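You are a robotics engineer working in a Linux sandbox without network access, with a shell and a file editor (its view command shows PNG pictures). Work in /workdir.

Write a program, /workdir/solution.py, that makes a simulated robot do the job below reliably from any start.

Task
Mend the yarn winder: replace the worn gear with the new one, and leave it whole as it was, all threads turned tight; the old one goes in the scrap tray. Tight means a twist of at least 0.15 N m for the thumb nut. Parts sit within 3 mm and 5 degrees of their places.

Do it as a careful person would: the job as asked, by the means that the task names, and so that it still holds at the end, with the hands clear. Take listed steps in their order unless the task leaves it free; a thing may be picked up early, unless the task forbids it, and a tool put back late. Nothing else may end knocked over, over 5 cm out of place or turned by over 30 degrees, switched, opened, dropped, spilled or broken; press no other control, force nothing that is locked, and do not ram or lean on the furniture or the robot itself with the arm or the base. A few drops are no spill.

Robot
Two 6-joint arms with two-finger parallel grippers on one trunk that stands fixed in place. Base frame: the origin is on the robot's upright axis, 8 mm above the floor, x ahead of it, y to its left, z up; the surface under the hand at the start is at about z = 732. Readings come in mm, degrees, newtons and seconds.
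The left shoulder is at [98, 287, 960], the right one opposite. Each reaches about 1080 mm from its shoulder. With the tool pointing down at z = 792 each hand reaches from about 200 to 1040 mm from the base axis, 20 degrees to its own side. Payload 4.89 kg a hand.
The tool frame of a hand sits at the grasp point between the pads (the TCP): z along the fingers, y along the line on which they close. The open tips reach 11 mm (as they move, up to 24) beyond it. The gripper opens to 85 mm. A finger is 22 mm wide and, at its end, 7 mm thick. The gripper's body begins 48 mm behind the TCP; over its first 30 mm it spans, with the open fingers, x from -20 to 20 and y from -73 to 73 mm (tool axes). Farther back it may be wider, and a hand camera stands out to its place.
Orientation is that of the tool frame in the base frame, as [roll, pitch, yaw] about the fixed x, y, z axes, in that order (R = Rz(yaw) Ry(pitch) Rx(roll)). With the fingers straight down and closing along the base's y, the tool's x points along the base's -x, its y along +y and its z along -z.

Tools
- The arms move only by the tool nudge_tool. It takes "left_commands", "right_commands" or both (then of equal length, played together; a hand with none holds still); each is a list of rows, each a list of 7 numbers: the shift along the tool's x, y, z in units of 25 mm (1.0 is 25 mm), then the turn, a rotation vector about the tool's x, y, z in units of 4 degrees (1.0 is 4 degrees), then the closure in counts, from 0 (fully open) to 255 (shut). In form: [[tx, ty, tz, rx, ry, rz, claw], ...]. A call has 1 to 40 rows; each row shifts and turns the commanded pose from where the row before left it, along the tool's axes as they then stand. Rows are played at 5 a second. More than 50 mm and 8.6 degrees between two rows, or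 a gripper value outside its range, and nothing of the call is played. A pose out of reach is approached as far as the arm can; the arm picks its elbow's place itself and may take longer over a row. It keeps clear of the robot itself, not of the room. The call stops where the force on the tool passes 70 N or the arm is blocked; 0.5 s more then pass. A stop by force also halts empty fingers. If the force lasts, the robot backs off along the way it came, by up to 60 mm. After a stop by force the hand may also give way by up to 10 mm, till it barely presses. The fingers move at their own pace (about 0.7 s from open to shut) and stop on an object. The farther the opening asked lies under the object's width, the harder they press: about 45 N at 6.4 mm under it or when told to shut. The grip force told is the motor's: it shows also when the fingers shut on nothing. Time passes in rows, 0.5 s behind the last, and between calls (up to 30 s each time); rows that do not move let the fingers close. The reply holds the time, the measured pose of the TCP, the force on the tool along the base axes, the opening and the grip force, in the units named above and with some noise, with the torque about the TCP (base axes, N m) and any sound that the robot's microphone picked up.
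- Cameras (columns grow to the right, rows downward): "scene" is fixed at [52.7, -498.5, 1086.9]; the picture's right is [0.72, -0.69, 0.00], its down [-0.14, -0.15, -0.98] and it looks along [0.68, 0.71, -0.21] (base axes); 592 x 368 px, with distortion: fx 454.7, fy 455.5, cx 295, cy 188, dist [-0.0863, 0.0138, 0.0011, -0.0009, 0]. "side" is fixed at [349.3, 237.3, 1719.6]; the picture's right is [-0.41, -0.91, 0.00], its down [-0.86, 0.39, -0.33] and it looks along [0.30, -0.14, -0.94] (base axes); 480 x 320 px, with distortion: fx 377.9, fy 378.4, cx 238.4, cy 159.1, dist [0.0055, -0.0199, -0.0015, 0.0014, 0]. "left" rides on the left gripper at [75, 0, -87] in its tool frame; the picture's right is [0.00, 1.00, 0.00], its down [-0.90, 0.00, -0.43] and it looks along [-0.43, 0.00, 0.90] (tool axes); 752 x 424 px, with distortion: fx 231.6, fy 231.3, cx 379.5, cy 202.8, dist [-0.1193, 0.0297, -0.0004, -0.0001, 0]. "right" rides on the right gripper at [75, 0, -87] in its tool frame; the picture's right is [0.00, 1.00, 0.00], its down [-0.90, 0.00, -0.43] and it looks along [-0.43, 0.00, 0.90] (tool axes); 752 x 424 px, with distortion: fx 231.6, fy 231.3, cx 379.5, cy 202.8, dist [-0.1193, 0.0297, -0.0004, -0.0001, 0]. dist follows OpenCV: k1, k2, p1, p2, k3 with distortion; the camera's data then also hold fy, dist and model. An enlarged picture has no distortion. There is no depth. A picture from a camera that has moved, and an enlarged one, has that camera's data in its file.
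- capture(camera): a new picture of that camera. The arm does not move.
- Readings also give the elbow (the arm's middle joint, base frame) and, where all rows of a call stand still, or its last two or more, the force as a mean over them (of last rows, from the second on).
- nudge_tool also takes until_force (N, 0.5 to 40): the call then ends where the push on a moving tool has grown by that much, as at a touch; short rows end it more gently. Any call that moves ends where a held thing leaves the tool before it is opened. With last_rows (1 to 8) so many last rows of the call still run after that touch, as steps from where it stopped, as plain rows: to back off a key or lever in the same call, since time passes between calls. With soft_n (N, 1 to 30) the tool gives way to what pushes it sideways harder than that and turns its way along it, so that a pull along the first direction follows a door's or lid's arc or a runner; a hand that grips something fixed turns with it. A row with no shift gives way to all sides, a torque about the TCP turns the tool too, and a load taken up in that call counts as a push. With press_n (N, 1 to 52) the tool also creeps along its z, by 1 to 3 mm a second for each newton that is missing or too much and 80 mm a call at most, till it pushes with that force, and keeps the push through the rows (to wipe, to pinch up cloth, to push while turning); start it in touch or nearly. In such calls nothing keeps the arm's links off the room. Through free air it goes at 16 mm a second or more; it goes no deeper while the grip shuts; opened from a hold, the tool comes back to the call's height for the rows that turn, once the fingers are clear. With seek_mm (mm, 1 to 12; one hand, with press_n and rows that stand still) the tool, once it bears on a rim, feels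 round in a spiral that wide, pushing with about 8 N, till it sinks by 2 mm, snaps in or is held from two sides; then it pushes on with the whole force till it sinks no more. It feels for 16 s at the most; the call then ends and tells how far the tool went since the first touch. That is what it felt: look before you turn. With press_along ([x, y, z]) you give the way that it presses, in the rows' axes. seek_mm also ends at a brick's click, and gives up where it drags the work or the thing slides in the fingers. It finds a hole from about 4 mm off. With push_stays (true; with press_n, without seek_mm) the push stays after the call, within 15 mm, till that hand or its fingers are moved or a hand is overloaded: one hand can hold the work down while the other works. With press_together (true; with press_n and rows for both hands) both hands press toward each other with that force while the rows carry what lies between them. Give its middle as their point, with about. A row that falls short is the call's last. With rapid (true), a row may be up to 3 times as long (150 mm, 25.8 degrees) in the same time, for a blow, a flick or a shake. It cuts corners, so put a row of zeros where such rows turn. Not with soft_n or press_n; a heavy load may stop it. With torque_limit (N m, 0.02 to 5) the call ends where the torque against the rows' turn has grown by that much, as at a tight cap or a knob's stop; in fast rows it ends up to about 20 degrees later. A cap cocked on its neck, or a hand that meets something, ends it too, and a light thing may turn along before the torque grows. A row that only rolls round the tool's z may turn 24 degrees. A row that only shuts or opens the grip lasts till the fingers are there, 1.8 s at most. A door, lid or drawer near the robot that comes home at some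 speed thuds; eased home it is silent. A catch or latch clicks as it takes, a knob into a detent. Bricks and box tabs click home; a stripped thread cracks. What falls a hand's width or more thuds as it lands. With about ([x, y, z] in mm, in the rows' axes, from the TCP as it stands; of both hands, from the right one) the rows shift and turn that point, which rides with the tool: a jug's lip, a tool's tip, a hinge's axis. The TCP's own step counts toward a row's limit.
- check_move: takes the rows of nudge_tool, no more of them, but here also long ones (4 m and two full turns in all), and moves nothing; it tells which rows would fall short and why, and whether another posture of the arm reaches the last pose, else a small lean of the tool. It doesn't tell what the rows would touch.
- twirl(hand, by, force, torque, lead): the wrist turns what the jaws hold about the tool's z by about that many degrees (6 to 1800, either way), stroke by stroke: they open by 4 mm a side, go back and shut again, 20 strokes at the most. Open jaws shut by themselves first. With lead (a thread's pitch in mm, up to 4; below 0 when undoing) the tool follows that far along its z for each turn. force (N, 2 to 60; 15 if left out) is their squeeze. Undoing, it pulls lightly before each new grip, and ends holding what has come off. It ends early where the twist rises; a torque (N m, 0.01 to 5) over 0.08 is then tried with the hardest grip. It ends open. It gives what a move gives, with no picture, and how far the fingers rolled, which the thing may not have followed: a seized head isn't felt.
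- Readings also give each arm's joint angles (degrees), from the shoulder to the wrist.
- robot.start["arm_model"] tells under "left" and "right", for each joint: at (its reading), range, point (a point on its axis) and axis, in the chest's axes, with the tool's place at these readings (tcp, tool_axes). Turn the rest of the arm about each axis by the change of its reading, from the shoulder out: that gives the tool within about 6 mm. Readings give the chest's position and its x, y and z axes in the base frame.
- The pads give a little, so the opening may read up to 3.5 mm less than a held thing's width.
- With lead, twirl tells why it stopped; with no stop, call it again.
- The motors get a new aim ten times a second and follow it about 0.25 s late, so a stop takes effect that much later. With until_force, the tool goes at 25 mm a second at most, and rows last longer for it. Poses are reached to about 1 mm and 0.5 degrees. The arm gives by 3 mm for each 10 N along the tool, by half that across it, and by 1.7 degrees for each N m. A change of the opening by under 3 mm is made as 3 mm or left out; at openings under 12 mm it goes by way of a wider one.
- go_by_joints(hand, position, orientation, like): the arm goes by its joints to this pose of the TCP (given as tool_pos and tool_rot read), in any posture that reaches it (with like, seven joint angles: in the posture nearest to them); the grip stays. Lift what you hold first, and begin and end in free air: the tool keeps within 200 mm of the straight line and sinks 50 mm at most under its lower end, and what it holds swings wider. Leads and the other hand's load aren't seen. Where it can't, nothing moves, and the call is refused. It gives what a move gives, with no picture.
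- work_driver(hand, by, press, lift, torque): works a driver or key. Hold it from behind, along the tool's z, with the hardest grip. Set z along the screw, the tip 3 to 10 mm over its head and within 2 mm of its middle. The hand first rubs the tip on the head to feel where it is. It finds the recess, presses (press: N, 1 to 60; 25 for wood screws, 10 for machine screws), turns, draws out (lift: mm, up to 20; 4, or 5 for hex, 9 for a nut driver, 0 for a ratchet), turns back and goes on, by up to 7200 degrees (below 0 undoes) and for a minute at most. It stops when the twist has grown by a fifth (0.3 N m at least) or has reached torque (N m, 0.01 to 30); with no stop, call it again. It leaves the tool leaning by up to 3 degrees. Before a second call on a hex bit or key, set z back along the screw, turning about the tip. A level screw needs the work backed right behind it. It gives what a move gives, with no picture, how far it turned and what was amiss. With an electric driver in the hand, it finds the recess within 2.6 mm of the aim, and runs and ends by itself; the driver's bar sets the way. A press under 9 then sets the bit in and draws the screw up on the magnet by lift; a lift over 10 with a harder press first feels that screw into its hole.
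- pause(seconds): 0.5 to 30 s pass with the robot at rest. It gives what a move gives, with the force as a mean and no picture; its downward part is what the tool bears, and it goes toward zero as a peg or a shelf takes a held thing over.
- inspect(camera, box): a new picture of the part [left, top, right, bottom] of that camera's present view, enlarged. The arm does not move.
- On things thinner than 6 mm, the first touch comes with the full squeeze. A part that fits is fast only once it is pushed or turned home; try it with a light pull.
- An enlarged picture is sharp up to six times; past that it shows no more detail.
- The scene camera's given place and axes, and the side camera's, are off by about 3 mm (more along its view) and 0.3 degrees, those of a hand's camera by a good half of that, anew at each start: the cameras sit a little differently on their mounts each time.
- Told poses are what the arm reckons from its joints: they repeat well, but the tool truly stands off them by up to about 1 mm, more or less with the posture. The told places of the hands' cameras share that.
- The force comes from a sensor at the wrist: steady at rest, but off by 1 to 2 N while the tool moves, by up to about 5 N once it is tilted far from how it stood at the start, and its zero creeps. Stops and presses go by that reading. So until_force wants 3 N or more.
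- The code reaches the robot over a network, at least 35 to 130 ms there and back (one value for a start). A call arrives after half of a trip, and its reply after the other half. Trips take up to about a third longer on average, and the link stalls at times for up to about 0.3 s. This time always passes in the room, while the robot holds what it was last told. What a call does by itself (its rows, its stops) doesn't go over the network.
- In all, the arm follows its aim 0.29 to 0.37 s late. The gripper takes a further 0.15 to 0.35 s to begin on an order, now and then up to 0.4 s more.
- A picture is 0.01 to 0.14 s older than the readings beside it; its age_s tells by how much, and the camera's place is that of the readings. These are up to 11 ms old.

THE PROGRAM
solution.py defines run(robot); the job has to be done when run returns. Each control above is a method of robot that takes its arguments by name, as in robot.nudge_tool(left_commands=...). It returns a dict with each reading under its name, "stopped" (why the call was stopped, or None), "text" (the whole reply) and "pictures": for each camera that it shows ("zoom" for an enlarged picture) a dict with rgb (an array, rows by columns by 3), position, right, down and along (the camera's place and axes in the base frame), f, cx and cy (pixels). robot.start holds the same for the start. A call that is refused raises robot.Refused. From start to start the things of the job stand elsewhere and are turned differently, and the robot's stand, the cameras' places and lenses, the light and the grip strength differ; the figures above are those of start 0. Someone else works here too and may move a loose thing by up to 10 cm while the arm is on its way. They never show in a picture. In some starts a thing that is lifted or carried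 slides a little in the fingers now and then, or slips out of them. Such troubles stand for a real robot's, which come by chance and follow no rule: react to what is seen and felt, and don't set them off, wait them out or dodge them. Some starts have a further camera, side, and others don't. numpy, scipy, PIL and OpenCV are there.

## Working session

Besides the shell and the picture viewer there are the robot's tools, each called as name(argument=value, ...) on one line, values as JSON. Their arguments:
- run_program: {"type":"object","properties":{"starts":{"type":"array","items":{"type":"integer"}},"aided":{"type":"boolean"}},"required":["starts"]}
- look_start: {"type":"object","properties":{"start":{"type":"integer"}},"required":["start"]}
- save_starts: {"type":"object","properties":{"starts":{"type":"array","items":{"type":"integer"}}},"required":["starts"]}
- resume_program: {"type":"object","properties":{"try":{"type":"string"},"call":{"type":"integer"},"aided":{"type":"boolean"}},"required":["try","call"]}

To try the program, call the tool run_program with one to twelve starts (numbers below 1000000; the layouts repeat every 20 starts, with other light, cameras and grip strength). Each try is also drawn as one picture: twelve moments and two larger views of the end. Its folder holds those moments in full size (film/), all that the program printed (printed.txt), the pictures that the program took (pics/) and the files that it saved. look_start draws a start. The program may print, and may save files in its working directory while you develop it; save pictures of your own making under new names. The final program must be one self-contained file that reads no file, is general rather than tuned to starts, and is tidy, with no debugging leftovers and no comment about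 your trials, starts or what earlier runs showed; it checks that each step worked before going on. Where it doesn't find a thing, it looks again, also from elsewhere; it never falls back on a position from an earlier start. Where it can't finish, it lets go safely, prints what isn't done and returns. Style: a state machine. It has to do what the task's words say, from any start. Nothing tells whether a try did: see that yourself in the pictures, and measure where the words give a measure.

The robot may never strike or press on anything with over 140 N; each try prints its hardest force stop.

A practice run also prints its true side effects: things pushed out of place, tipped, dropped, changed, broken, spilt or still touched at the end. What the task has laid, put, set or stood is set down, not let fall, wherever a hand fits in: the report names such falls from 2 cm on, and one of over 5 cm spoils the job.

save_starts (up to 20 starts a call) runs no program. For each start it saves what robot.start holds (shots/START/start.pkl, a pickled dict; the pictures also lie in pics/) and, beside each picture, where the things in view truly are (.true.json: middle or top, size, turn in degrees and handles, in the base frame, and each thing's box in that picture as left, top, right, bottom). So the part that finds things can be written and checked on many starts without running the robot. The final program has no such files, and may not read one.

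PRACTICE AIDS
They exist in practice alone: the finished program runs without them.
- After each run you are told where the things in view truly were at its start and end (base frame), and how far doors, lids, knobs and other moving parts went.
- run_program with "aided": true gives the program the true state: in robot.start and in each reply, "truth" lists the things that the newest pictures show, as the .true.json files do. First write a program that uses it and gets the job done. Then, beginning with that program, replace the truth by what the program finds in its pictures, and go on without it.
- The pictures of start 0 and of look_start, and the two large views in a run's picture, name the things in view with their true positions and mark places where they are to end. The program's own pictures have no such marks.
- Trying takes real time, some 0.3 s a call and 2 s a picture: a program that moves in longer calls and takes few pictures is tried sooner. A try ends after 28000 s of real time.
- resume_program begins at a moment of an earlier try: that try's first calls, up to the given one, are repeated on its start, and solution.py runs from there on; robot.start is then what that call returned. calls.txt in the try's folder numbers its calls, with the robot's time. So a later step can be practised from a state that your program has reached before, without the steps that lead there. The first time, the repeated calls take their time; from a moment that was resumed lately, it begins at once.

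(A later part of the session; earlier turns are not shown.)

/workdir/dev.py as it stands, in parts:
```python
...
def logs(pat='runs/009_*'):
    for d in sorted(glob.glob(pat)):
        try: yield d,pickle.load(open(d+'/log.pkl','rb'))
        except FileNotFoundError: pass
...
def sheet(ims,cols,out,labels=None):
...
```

View /workdir/pics/a.png

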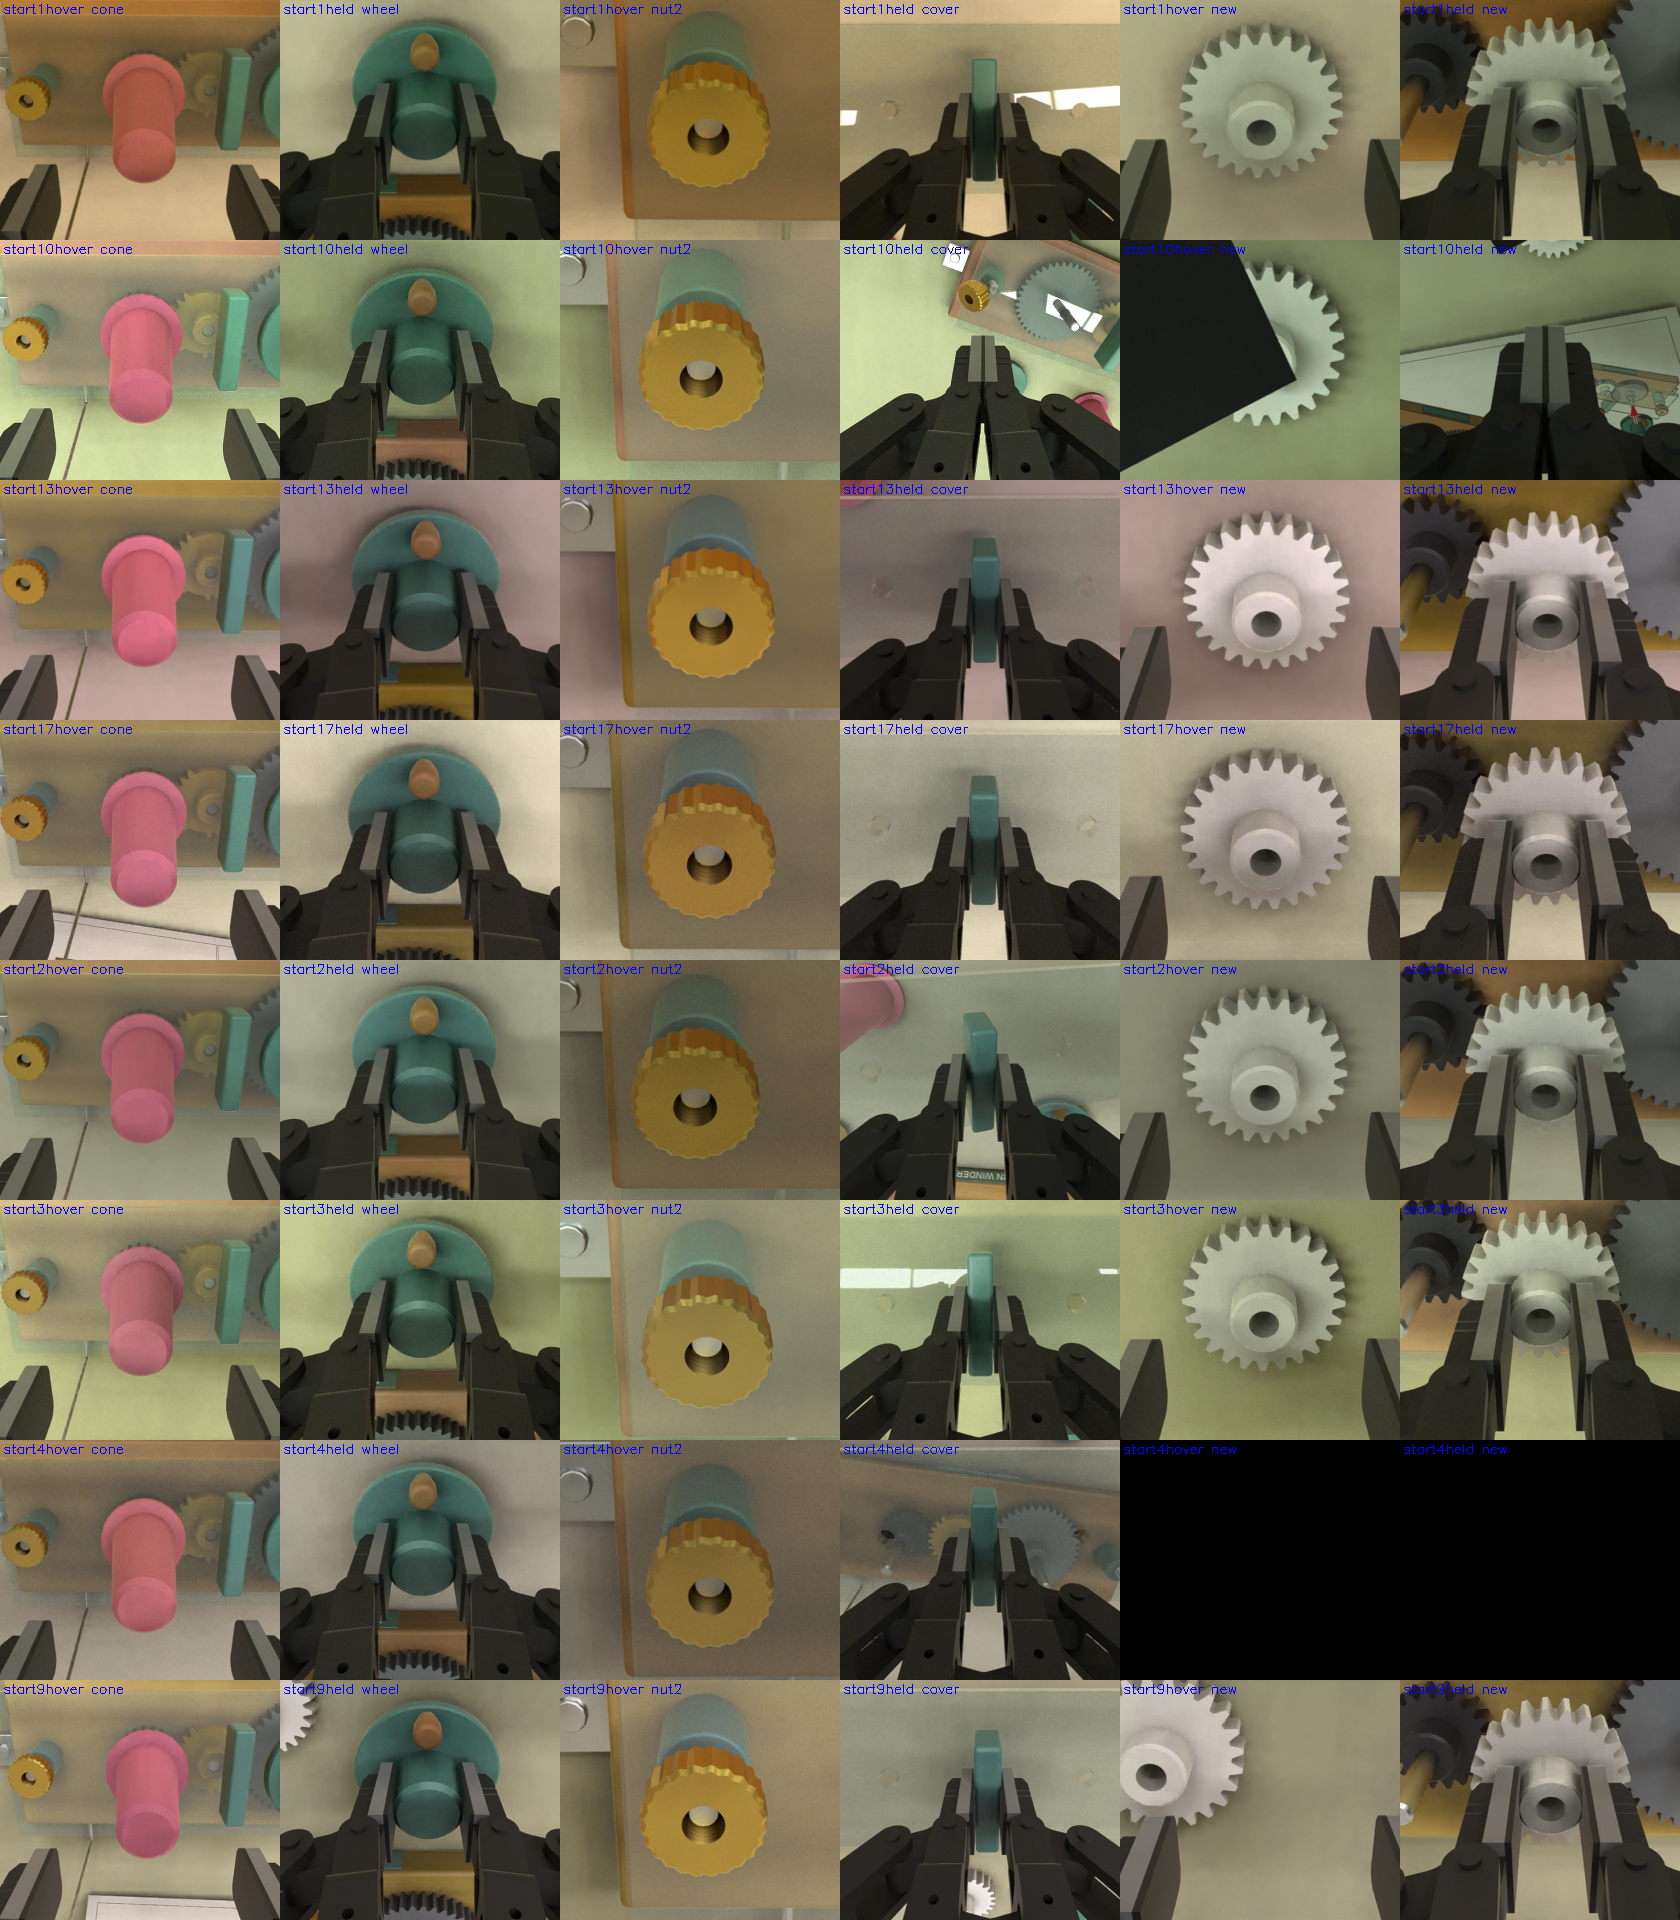

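```bash
cd /workdir && ls && cat dev.py && cat lib0.py && cat aided.py
```

```text
aided.py
dev.py
exp1.py
lib0.py
mont.py
pics
runs
shots
solution.py
start0
summ.py
import json, numpy as np, cv2
from PIL import Image
from lib0 import project
def load(path):
    path=path.replace('.png','')
    d=json.load(open(path+'.json'))
    d={k:(np.array(v,float) if isinstance(v,list) else v) for k,v in d.items()}
    d['rgb']=np.array(Image.open(path+'.png').convert('RGB')); return d
def ray(pic,uv):
    K=np.array([[pic['f'],0,pic['cx']],[0,pic.get('fy',pic['f']),pic['cy']],[0,0,1]])
    x,y=cv2.undistortPoints(np.array([[uv]],float),K,pic.get('dist',np.zeros(5))).ravel()
    d=pic['right']*x+pic['down']*y+pic['along']; return d/np.linalg.norm(d)
def tri(obs):
    A=np.zeros((3,3));b=np.zeros(3)
    for pic,uv in obs:
        d=ray(pic,uv);M=np.eye(3)-np.outer(d,d);A+=M;b+=M@pic['position']
    return np.linalg.solve(A,b)
n = [np.array([639.,234,789]), np.array([645.,-16,789])]
U = (n[1]-n[0]); U/=np.linalg.norm(U); V = np.cross([0,0,1],U)
O = (n[0]+n[1])/2; O[2] = 732
W0 = lambda u,v,z: O+U*u+V*v+[0,0,z]
L0 = lambda p: np.round([(p-O)@U,(p-O)@V,p[2]-732],1)
import pickle,glob
def logs(pat='runs/009_*'):
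    for d in sorted(glob.glob(pat)):
        try: yield d,pickle.load(open(d+'/log.pkl','rb'))
        except FileNotFoundError: pass
def frame_of(tr):
    n = sorted([np.array(t['centre']) for t in tr if t['name']=='thumb nut'], key=lambda p: -p[1])
    U = (n[1]-n[0]); U/=np.linalg.norm(U); V = np.cross([0,0,1],U)
    O = (n[0]+n[1])/2; O[2] -= 57
    return O,U,V
def sheet(ims,cols,out,labels=None):
    h=max(i.shape[0] for i in ims);w=max(i.shape[1] for i in ims)
    M=np.zeros((h*((len(ims)+cols-1)//cols),w*cols,3),np.uint8)
    for k,i in enumerate(ims):
        y,x=(k//cols)*h,(k%cols)*w
        M[y:y+i.shape[0],x:x+i.shape[1]]=i if i.ndim==3 else i[...,None]
        if labels: cv2.putText(M,labels[k],(x+3,y+13),0,0.45,(0,0,255),1)
    Image.fromarray(M).save(out)
import numpy as np, pickle
from scipy.spatial.transform import Rotation as Rot

def rot_of(rpy): return Rot.from_euler('xyz', rpy, degrees=True).as_matrix()
def down(yaw, tilt=0):
    # yaw=0: tool x along base -x, y along +y
    return Rot.from_euler('z', yaw, degrees=True).as_matrix() @ np.diag([-1., 1., -1.]) @ Rot.from_euler('y', tilt, degrees=True).as_matrix()
def counts(w): return float(np.clip((85 - w) / 85 * 255, 0, 255))

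class Arm:
    def __init__(s, robot, hand):
        s.r, s.h = robot, hand
        s.last = robot.start
        s.p = np.array(s.last[hand + '_tool_pos'], float)
        s.R = rot_of(s.last[hand + '_tool_rot'])
        s.claw = counts(s.last[hand + '_gripper_width'])
    def get(s, k): return s.last[s.h + '_' + k]
    def sync(s):
        s.p = np.array(s.get('tool_pos'), float); s.R = rot_of(s.get('tool_rot'))
    def rows(s, p, R, step=40, ang=8, claw=None):
        p = np.array(p, float)
        rv = Rot.from_matrix(s.R.T @ R).as_rotvec()
        n = int(max(1, np.ceil(np.linalg.norm(p - s.p) / step), np.ceil(np.degrees(np.linalg.norm(rv)) / ang)))
        out = []; Rc = s.R
        for i in range(n):
            out.append([*(Rc.T @ (p - s.p) / n / 25), *(np.degrees(rv) / n / 4), s.claw])
            Rc = Rc @ Rot.from_rotvec(rv / n).as_matrix()
        return [[float(x) for x in r] for r in out]
    def send(s, rows, **kw):
        s.last = s.r.nudge_tool(**{s.h + '_commands': rows}, **kw)
        return s.last
    def move(s, p, R=None, step=40, ang=8, w=None, still=0, **kw):
        R = s.R if R is None else R
        if w is not None: s.claw = counts(w)
        rows = s.rows(p, R, step, ang) + [[0, 0, 0, 0, 0, 0, s.claw]] * still
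        for i in range(0, len(rows), 40):
            s.send(rows[i:i + 40], **kw)
            if s.last['stopped']: break
        s.p, s.R = np.array(p, float), R
        if s.last['stopped']: s.sync()
        return s.last
    def grip(s, w, n=1):
        s.claw = counts(w)
        return s.send([[0, 0, 0, 0, 0, 0, s.claw]] * n)
    def show(s, tag=''):
        l = s.last
        print(tag, 't', l['clock'], 'cmd', np.round(s.p, 1), 'pos', s.get('tool_pos'), 'rot', s.get('tool_rot'), 'F', s.get('force'), 'T', s.get('torque'), 'w', s.get('gripper_width'), 'ff', s.get('finger_force'), 'stop', l['stopped'], flush=True)
import cv2
def project(pic, P):
    d = np.asarray(P, float) - pic['position']
    x, y, z = d @ pic['right'], d @ pic['down'], d @ pic['along']
    x, y = x / z, y / z
    if 'dist' in pic:
        k1, k2, p1, p2, k3 = pic['dist']; r2 = x * x + y * y
        g = 1 + k1 * r2 + k2 * r2 ** 2 + k3 * r2 ** 3
        x, y = x * g + 2 * p1 * x * y + p2 * (r2 + 2 * x * x), y * g + p1 * (r2 + 2 * y * y) + 2 * p2 * x * y
    return np.stack([pic['cx'] + pic['f'] * x, pic['cy'] + pic.get('fy', pic['f']) * y], -1)
def truth(rep):
    T = {}
    for t in rep['truth']:
        if 'centre' in t: T.setdefault(t['name'], []).append(t)
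    return T
def zoom_at(robot, cam, pic, P, half):
    u, v = project(pic, P)
    d = (np.asarray(P) - pic['position']) @ pic['along']
    H, W = pic['rgb'].shape[:2]
    hh = half * pic['f'] / d; hw = hh * W / H
    box = [max(0, u - hw), max(0, v - hh), min(W, u + hw), min(H, v + hh)]
    return robot.inspect(camera=cam, box=[int(round(b)) for b in box])
def setup0(robot):
    n = [np.array([639.,234,789]), np.array([645.,-16,789])]
    U = (n[1]-n[0]); U/=np.linalg.norm(U); V = np.cross([0,0,1],U)
    O = (n[0]+n[1])/2; O[2] = 732
    W = lambda u,v,z: O+U*u+V*v+[0,0,z]
    yaw = np.degrees(np.arctan2(V[1],V[0])); R=down(yaw)
    A = Arm(robot, 'left')
    def snap(P,half=45,names=()):
        pic = robot.capture(camera='left')['pictures']['left']
        r=zoom_at(robot,'left',pic,P,half)
        print('   truth',[(t['name'],t['centre'],t['yaw'],t['tilt']) for t in r['truth'] if 'centre' in t and t['name'] in names])
    return A,W,R,yaw,snap
def extra(r):
    print('   |',' | '.join(l for l in r['text'].split('\n') if not l.startswith(('left_','right_','chest','clock'))))
import numpy as np, pickle, time
from scipy.spatial.transform import Rotation as Rot
UP=np.array([0,0,1.])
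def rot_of(rpy): return Rot.from_euler('xyz', rpy, degrees=True).as_matrix()
def down(yaw): return Rot.from_euler('z', yaw, degrees=True).as_matrix() @ np.diag([-1., 1., -1.])
def counts(w): return float(np.clip((85 - w) / 85 * 255, 0, 255))
def project(pic, P):
    d = np.asarray(P, float) - pic['position']
    x, y, z = d @ pic['right'], d @ pic['down'], d @ pic['along']
    x, y = x / z, y / z
    if 'dist' in pic:
        k1, k2, p1, p2, k3 = pic['dist']; r2 = x * x + y * y
        g = 1 + k1 * r2 + k2 * r2 ** 2 + k3 * r2 ** 3
        x, y = x * g + 2 * p1 * x * y + p2 * (r2 + 2 * x * x), y * g + p1 * (r2 + 2 * y * y) + 2 * p2 * x * y
    return np.stack([pic['cx'] + pic['f'] * x, pic['cy'] + pic.get('fy', pic['f']) * y], -1)
LOG=[]
class Arm:
    def __init__(s, robot, hand):
        s.r, s.h = robot, hand; s.last = robot.start; s.claw = 0.
        s.cam = dict(robot.start['pictures'][hand])
        s.mount = s.R.T @ (s.cam['position'] - s.p); s.axes = {k: s.R.T @ s.cam[k] for k in ('right','down','along')}
        s.base=np.array(robot.start['arm_model'][hand]['point'][0][:2])
    def get(s, k): return s.last[s.h + '_' + k]
    @property
    def p(s): return np.array(s.get('tool_pos'), float)
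    @property
    def R(s): return rot_of(s.get('tool_rot'))
    def send(s, rows, **kw):
        for i in range(0,len(rows),40):
            s.last = s.r.nudge_tool(**{s.h + '_commands': rows[i:i+40]}, **kw)
            s.extra()
            if s.last['stopped']: break
        return s.last
    def extra(s):
        e=[l for l in s.last['text'].split('\n') if not l.startswith(('left_','right_','chest','clock')) and 'joints allow' not in l and 'changed by as much' not in l]
        if e: print('      |',s.last['clock'],s.get('tool_pos'),s.get('gripper_width'),' | '.join(e))
    def path(s, pts, R=None, step=40, w=None, **kw):
        if w is not None: s.claw=counts(w)
        p0,Rc=s.p,s.R; rows=[]
        for p in pts:
            p=np.array(p,float); rv = Rot.from_matrix(Rc.T @ R).as_rotvec() if R is not None else np.zeros(3)
            n = int(max(1, np.ceil(np.linalg.norm(p - p0) / step), np.ceil(np.degrees(np.linalg.norm(rv)) / 8)))
            for i in range(n):
                rows.append([float(x) for x in [*(Rc.T @ (p - p0) / n / 25), *(np.degrees(rv) / n / 4), s.claw]])
                Rc = Rc @ Rot.from_rotvec(rv / n).as_matrix()
            p0=p
        return s.send(rows,**kw)
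    def settle(s,p,R):
        errs=[]
        for k in range(3):
            e=np.linalg.norm(s.p-p); errs.append(round(e,2))
            if e<0.35: break
            s.path([p],R,step=15)
        print('      settle',errs)
    def grip(s, w):
        s.claw = counts(w); return s.send([[0, 0, 0, 0, 0, 0, s.claw]])
    def still(s,n,**kw): return s.send([[0, 0, 0, 0, 0, 0, s.claw]]*n,**kw)
    def show(s, tag=''):
        print('  ',tag, s.h[0], 't', s.last['clock'], 'pos', s.get('tool_pos'), 'rot', s.get('tool_rot'), 'F', s.get('force'), 'w', s.get('gripper_width'), 'ff', s.get('finger_force'), flush=True)
    def snap(s,tag,P=None,half=40):
        if P is None: r=s.r.capture(camera=s.h); pic=r['pictures'][s.h]
        else:
            cam=dict(s.cam); cam['position']=s.p+s.R@s.mount
            for k,v in s.axes.items(): cam[k]=s.R@v
            u, v = project(cam, P); d = (P - cam['position']) @ cam['along']; H, W = cam['rgb'].shape[:2]
            hh = half * cam['f'] / d; hw = hh * W / H
            r=s.r.inspect(camera=s.h, box=[int(round(b)) for b in [max(0, u - hw), max(0, v - hh), min(W, u + hw), min(H, v + hh)]]); pic=r['pictures']['zoom']
        LOG.append(dict(tag=tag,hand=s.h,pic=pic,truth=r['truth'],p=s.p,R=s.R,w=s.get('gripper_width'),aim=P))
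        return r['truth']
def find(tr,name,near=None):
    c=[t for t in tr if t['name']==name and 'centre' in t]
    if not c: return None
    if near is not None: c.sort(key=lambda t: np.linalg.norm(np.array(t['centre'])[:2]-near[:2]))
    return c[0]
def brief(t): return t and (t['centre'],t['yaw'],t['tilt'])
PARTS={ # name, u, seat z, height, tcp above foot, width, pin top, half
 'cone':('winding cone',54,50,83,62,33,74,60),'wheel':('hand wheel',-54,50,36,35,28,74,48),
 'nut1':('thumb nut',-125,49,16,27,26,60,25),'nut2':('thumb nut',125,49,16,27,26,60,25),
 'cover':('gear cover',0,43,28,33,12,74,55),'worn':('worn gear',10,18,24,38,20,41,36),'new':('new gear',10,18,24,38,20,41,36)}
def run(robot):
    t0=time.time()
    try: job(robot)
    finally: pickle.dump(LOG,open('log.pkl','wb'))
def job(robot):
    tr=robot.start['truth']
    n = sorted([np.array(t['centre']) for t in tr if t['name']=='thumb nut'], key=lambda p: -p[1])
    U = (n[1]-n[0]); U/=np.linalg.norm(U); V = np.cross([0,0,1],U)
    O = (n[0]+n[1])/2; O[2] -= 57; z0=O[2]
    W = lambda u,v,z: O+U*u+V*v+[0,0,z]
    yaw = np.degrees(np.arctan2(V[1],V[0])); R=down(yaw)
    L,Rt=Arm(robot,'left'),Arm(robot,'right')
    at=lambda p,z: np.array([p[0],p[1],z0+z])
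    def rest(A):
        q=np.array([450,np.sign(A.base[1])*500,z0+300])
        if np.linalg.norm(A.p-q)>20: A.path([at(A.p,max(250,A.p[2]-z0)),q],down(0),step=48)
    def use(A):
        rest(L if A is Rt else Rt); return A
    for A in (Rt,L):
        use(A)
        A.path([W(0,-200,300)],R,step=48); A.snap('survey'); A.snap('fingers',A.p-11*UP,38)
        A.path([W(0,0,175)],R,step=48); A.snap('winder',W(0,0,60),95)
    where={k:W(v[1],0,v[2]) for k,v in PARTS.items()}
    where['new']=at(find(tr,'new gear')['centre'],0)
    g=where['new']
    spots={'cone':(70,-125),'wheel':(-60,-125),'nut1':(-150,-105),'nut2':(160,-105),'cover':(0,-240)}
    for k,(u,v) in spots.items():
        if k!='cover':
            while np.linalg.norm(W(u,v,0)-g)<85 or any(j!=k and j!='cover' and np.hypot(u-a,v-b)<80 for j,(a,b) in spots.items()): u+=10*np.sign(u)
            spots[k]=(u,v)
        elif np.abs((g-O)@V+240)<90: spots[k]=(0,-270)
    steps=[(k,False) for k in ('cone','nut2','wheel','nut1','cover','worn')]+[(k,True) for k in ('new','cover','nut1','nut2','wheel','cone')]
    for key,mount in steps:
        name,u,zs,h,zg,w,pin,half=PARTS[key]
        seated=not mount
        for attempt in range(4):
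            goal=W(u,0,zs) if mount else (W(280,90,4) if key=='worn' else W(*spots[key],0))
            A=use(min((L,Rt),key=lambda A:max(np.linalg.norm(A.base-goal[:2]),np.linalg.norm(A.base-where[key][:2]))))
            print(key,'mount' if mount else 'remove',A.h,attempt)
            src=where[key]
            for k in range(4):
                A.path([at(A.p,max(190,A.p[2]-z0)),at(src,190),src+UP*(h+42)],R,step=48,w=w+30)
                t=find(A.snap('hover '+key,src+UP*h/2,half),name,src) or find(A.snap('wide'),name,src)
                print('    hover',brief(t))
                if t is None:
                    A.path([at(src,300)-V*100],R); t=find(A.snap('wide'),name,src); print('    wide',brief(t))
                    if t is None: return
                if t['tilt']>15:
                    print('TIPPED'); c=np.array(t['centre']); A.path([at(A.p,190),at(c,150)],R); A.snap('tipped '+key,c,half+20); A.snap('wide'); return
                new=np.array(t['centre'])-UP*h/2
                moved=np.linalg.norm(new-src)>6; src=new
                if moved: print('    MOVED at hover'); continue
                A.path([src+UP*(h+27)],R,w=w+14); A.settle(src+UP*(h+27),R)
                A.path([src+UP*zg],R,step=5,until_force=6); A.show('down')
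                t=find(A.snap('down '+key,src+UP*h/2,half),name,src)
                if t is None or np.linalg.norm(np.array(t['centre'])-UP*h/2-src)>4: print('    MOVED at down',brief(t)); continue
                break
            if seated and key.startswith('nut'):
                for k in range(6):
                    A.last=robot.twirl(hand=A.h,by=-1800,force=15,torque=1.0,lead=-1.25); A.extra()
                    if A.get('gripper_width')<30: break
                    A.claw=counts(38); A.path([[*src[:2],A.p[2]-.5]],R)
                A.claw=255.; A.path([A.p+UP*8]); A.path([A.p],R)
            else:
                A.grip(0); A.show('grip')
                if seated: A.path([A.p+UP*(pin-zs+6)],step=4); A.show('pulled')
            seated=False
            zc=(82 if key in('cone','wheel','cover','worn','new') else 70)+zg
            if key=='new': zc=150+zg
            if key=='worn':
                pts=[at(A.p,zc),W(200,0,zc),at(goal,zc)]
            else: pts=[at(A.p,zc),at(goal,zc)]
            zh=(pin+8 if mount else 12+(22 if key=='worn' else 0))+zg
            A.path(pts+[at(goal,zh)],R,step=25); A.show('carried')
            t=find(A.snap('held '+key,A.p-UP*(zg-h/2),half),name,A.p)
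            off=t and np.array(t['centre'])-UP*h/2-(A.p-UP*zg)
            print('    held',brief(t),off)
            if A.get('gripper_width')<w-6 or A.last['stopped']:
                A.last=robot.pause(seconds=1); A.extra(); A.show('paused')
                t=find(A.snap('wide'),name,A.p); print('    SLIPPED',brief(t))
                A.path([at(A.p,200)],R,w=50)
                t=find(A.snap('wide'),name,A.p); print('    SLIPPED',brief(t))
                if t is None: return
                where[key]=np.array(t['centre'])-UP*h/2; continue
            if np.linalg.norm(off)>2.5 or t['tilt']>2: print('    SLID')
            if key=='worn':
                t=find(A.snap('wide'),'scrap tray')
                if t: goal=at(t['centre'],4)
            A.settle(at(goal,zh)-off,R)
            end=goal+UP*zg-off
            A.path([end-UP*6],R,step=3,until_force=4); A.show('touch')
            if mount:
                low=end[2]+(8 if key.startswith('nut') else 0)
                for k in range(3):
                    if A.p[2]<low+(1 if key.startswith('nut') else 3): break
                    A.still(3,press_n=8,seek_mm=4); A.show('seek')
                    A.path([A.p-UP*30],step=3,until_force=5); A.show('touch')
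                if key in('cone','wheel'):
                    for k in range(12):
                        A.path([A.p-UP*2.5]); A.show('push')
                        if 'snap' in A.last['text'] or A.get('force')[2]>50: break
                    A.path([A.p+UP*A.get('force')[2]*0.4]); A.show('eased')
                if key.startswith('nut'):
                    A.snap('onstud '+key,A.p-UP*(zg-h/2),half)
                    for k in range(6):
                        A.last=robot.twirl(hand=A.h,by=1800,force=15,torque=0.28,lead=1.25); A.extra()
                        stop=A.last['stopped']; A.claw=counts(38); A.path([[*goal[:2],A.p[2]]],R)
                        if stop: break
            A.grip(w+14); A.path([A.p+UP*(h+42-zg)],step=20); A.show('left')
            t=find(A.snap('placed '+key,goal+UP*h/2,half),name,goal); print('    placed',brief(t),np.round(goal+UP*h/2,1))
            where[key]=goal
            break
    A.path([at(A.p,190),W(0,0,190)],R,w=85); A.snap('final',W(0,0,60),95)
    rest(A)
```

```bash
cd /workdir && ls runs runs/009_start9 | head -80; cat shots/0/pics/000_right.true.json | head -150; cat mont.py
```

```text
runs:
002_start0
003_start0
004_start0
005_start0
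006_start0
007_start0
008_start0
009_start1
009_start10
009_start13
009_start17
009_start2
009_start3
009_start4
009_start9

runs/009_start9:
calls.txt
film
film.png
log.pkl
pics
printed.txt
solution.py
{"time_s": 0.0, "things": [{"name": "large gear", "centre": [641.0, 163.0, 762.0], "size": [79.0, 79.0, 24.0], "yaw": -89.0, "tilt": 0, "foot_top_z": [750.0, 774.0], "box": [500, 163, 531, 200]}, {"name": "small gear", "centre": [643.0, 55.0, 762.0], "size": [39.0, 39.0, 24.0], "yaw": -89.0, "tilt": 0, "foot_top_z": [750.0, 774.0]}, {"name": "new gear", "centre": [679.0, 336.0, 744.0], "size": [47.0, 47.0, 24.0], "yaw": 23.0, "tilt": 0, "foot_top_z": [732.0, 756.0], "box": [561, 184, 582, 204]}, {"name": "gear cover", "centre": [642.0, 109.0, 789.0], "size": [286.0, 96.0, 28.0], "yaw": -89.0, "tilt": 0, "foot_top_z": [775.0, 803.0], "box": [427, 160, 562, 208]}, {"name": "thumb nut", "centre": [639.0, 234.0, 789.0], "size": [26.0, 26.0, 16.0], "yaw": -89.0, "tilt": 0, "foot_top_z": [781.0, 797.0], "box": [547, 181, 561, 193]}, {"name": "thumb nut", "centre": [645.0, -16.0, 789.0], "size": [26.0, 26.0, 16.0], "yaw": -89.0, "tilt": 0, "foot_top_z": [781.0, 797.0], "box": [432, 183, 447, 196]}, {"name": "hand wheel", "centre": [641.0, 163.0, 800.0], "size": [68.0, 68.0, 36.0], "yaw": -89.0, "tilt": 0, "foot_top_z": [782.0, 818.0], "box": [506, 171, 537, 201]}, {"name": "winding cone", "centre": [643.0, 55.0, 824.0], "size": [52.0, 52.0, 83.0], "yaw": -89.0, "tilt": 0, "foot_top_z": [782.0, 865.0], "box": [460, 175, 496, 209]}, {"name": "worn gear", "centre": [642.0, 99.0, 762.0], "size": [47.0, 47.0, 24.0], "yaw": -89.0, "tilt": 0, "foot_top_z": [750.0, 774.0], "box": [479, 172, 496, 191]}, {"name": "scrap tray", "top": [739.0, -169.0, 736.0], "size": [96.0, 96.0], "yaw": -89.0},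 {"name": "scrap tray", "centre": [739.0, -169.0, 743.0], "size": [110.0, 110.0, 22.0], "yaw": -89.0, "tilt": 0, "foot_top_z": [732.0, 754.0], "box": [341, 194, 389, 239]}]}import sys
from PIL import Image, ImageDraw
out, cols = sys.argv[1], int(sys.argv[2])
sc = 1.0
files = sys.argv[3:]
if files[0].startswith('x'): sc=float(files[0][1:]); files=files[1:]
ims=[Image.open(f).convert('RGB') for f in files]
ims=[i.resize((int(i.width*sc),int(i.height*sc)),Image.LANCZOS) for i in ims]
w=max(i.width for i in ims);h=max(i.height for i in ims)
M=Image.new('RGB',(w*cols,h*((len(ims)+cols-1)//cols)))
for k,i in enumerate(ims):
    ImageDraw.Draw(i).text((3,3),'/'.join(files[k].split('/')[-3::2]),fill=(0,0,255))
    M.paste(i,((k%cols)*w,(k//cols)*h))
M.save(out)
```

```bash
cd /workdir && cat > s1.py <<'E'
from dev import *
S=[];Wd=[];F=[];lab=[]
for d,L in logs():
    for e in L:
        if e['tag']=='survey' and e['hand']=='left': S.append(e['pic']['rgb']);lab.append(d)
        if e['tag']=='winder' and e['hand']=='left': Wd.append(e['pic']['rgb'])
        if e['tag']=='fingers' and e['hand']=='left': F.append(e['pic']['rgb'])
print(S[0].shape,Wd[0].shape,F[0].shape)
sheet(S,2,'pics/a.png',lab);sheet(Wd,2,'pics/b.png',lab);sheet(F,2,'pics/c.png',lab)
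E
python3 s1.py
```

```text
(424, 752, 3) (421, 752, 3) (421, 752, 3)
```

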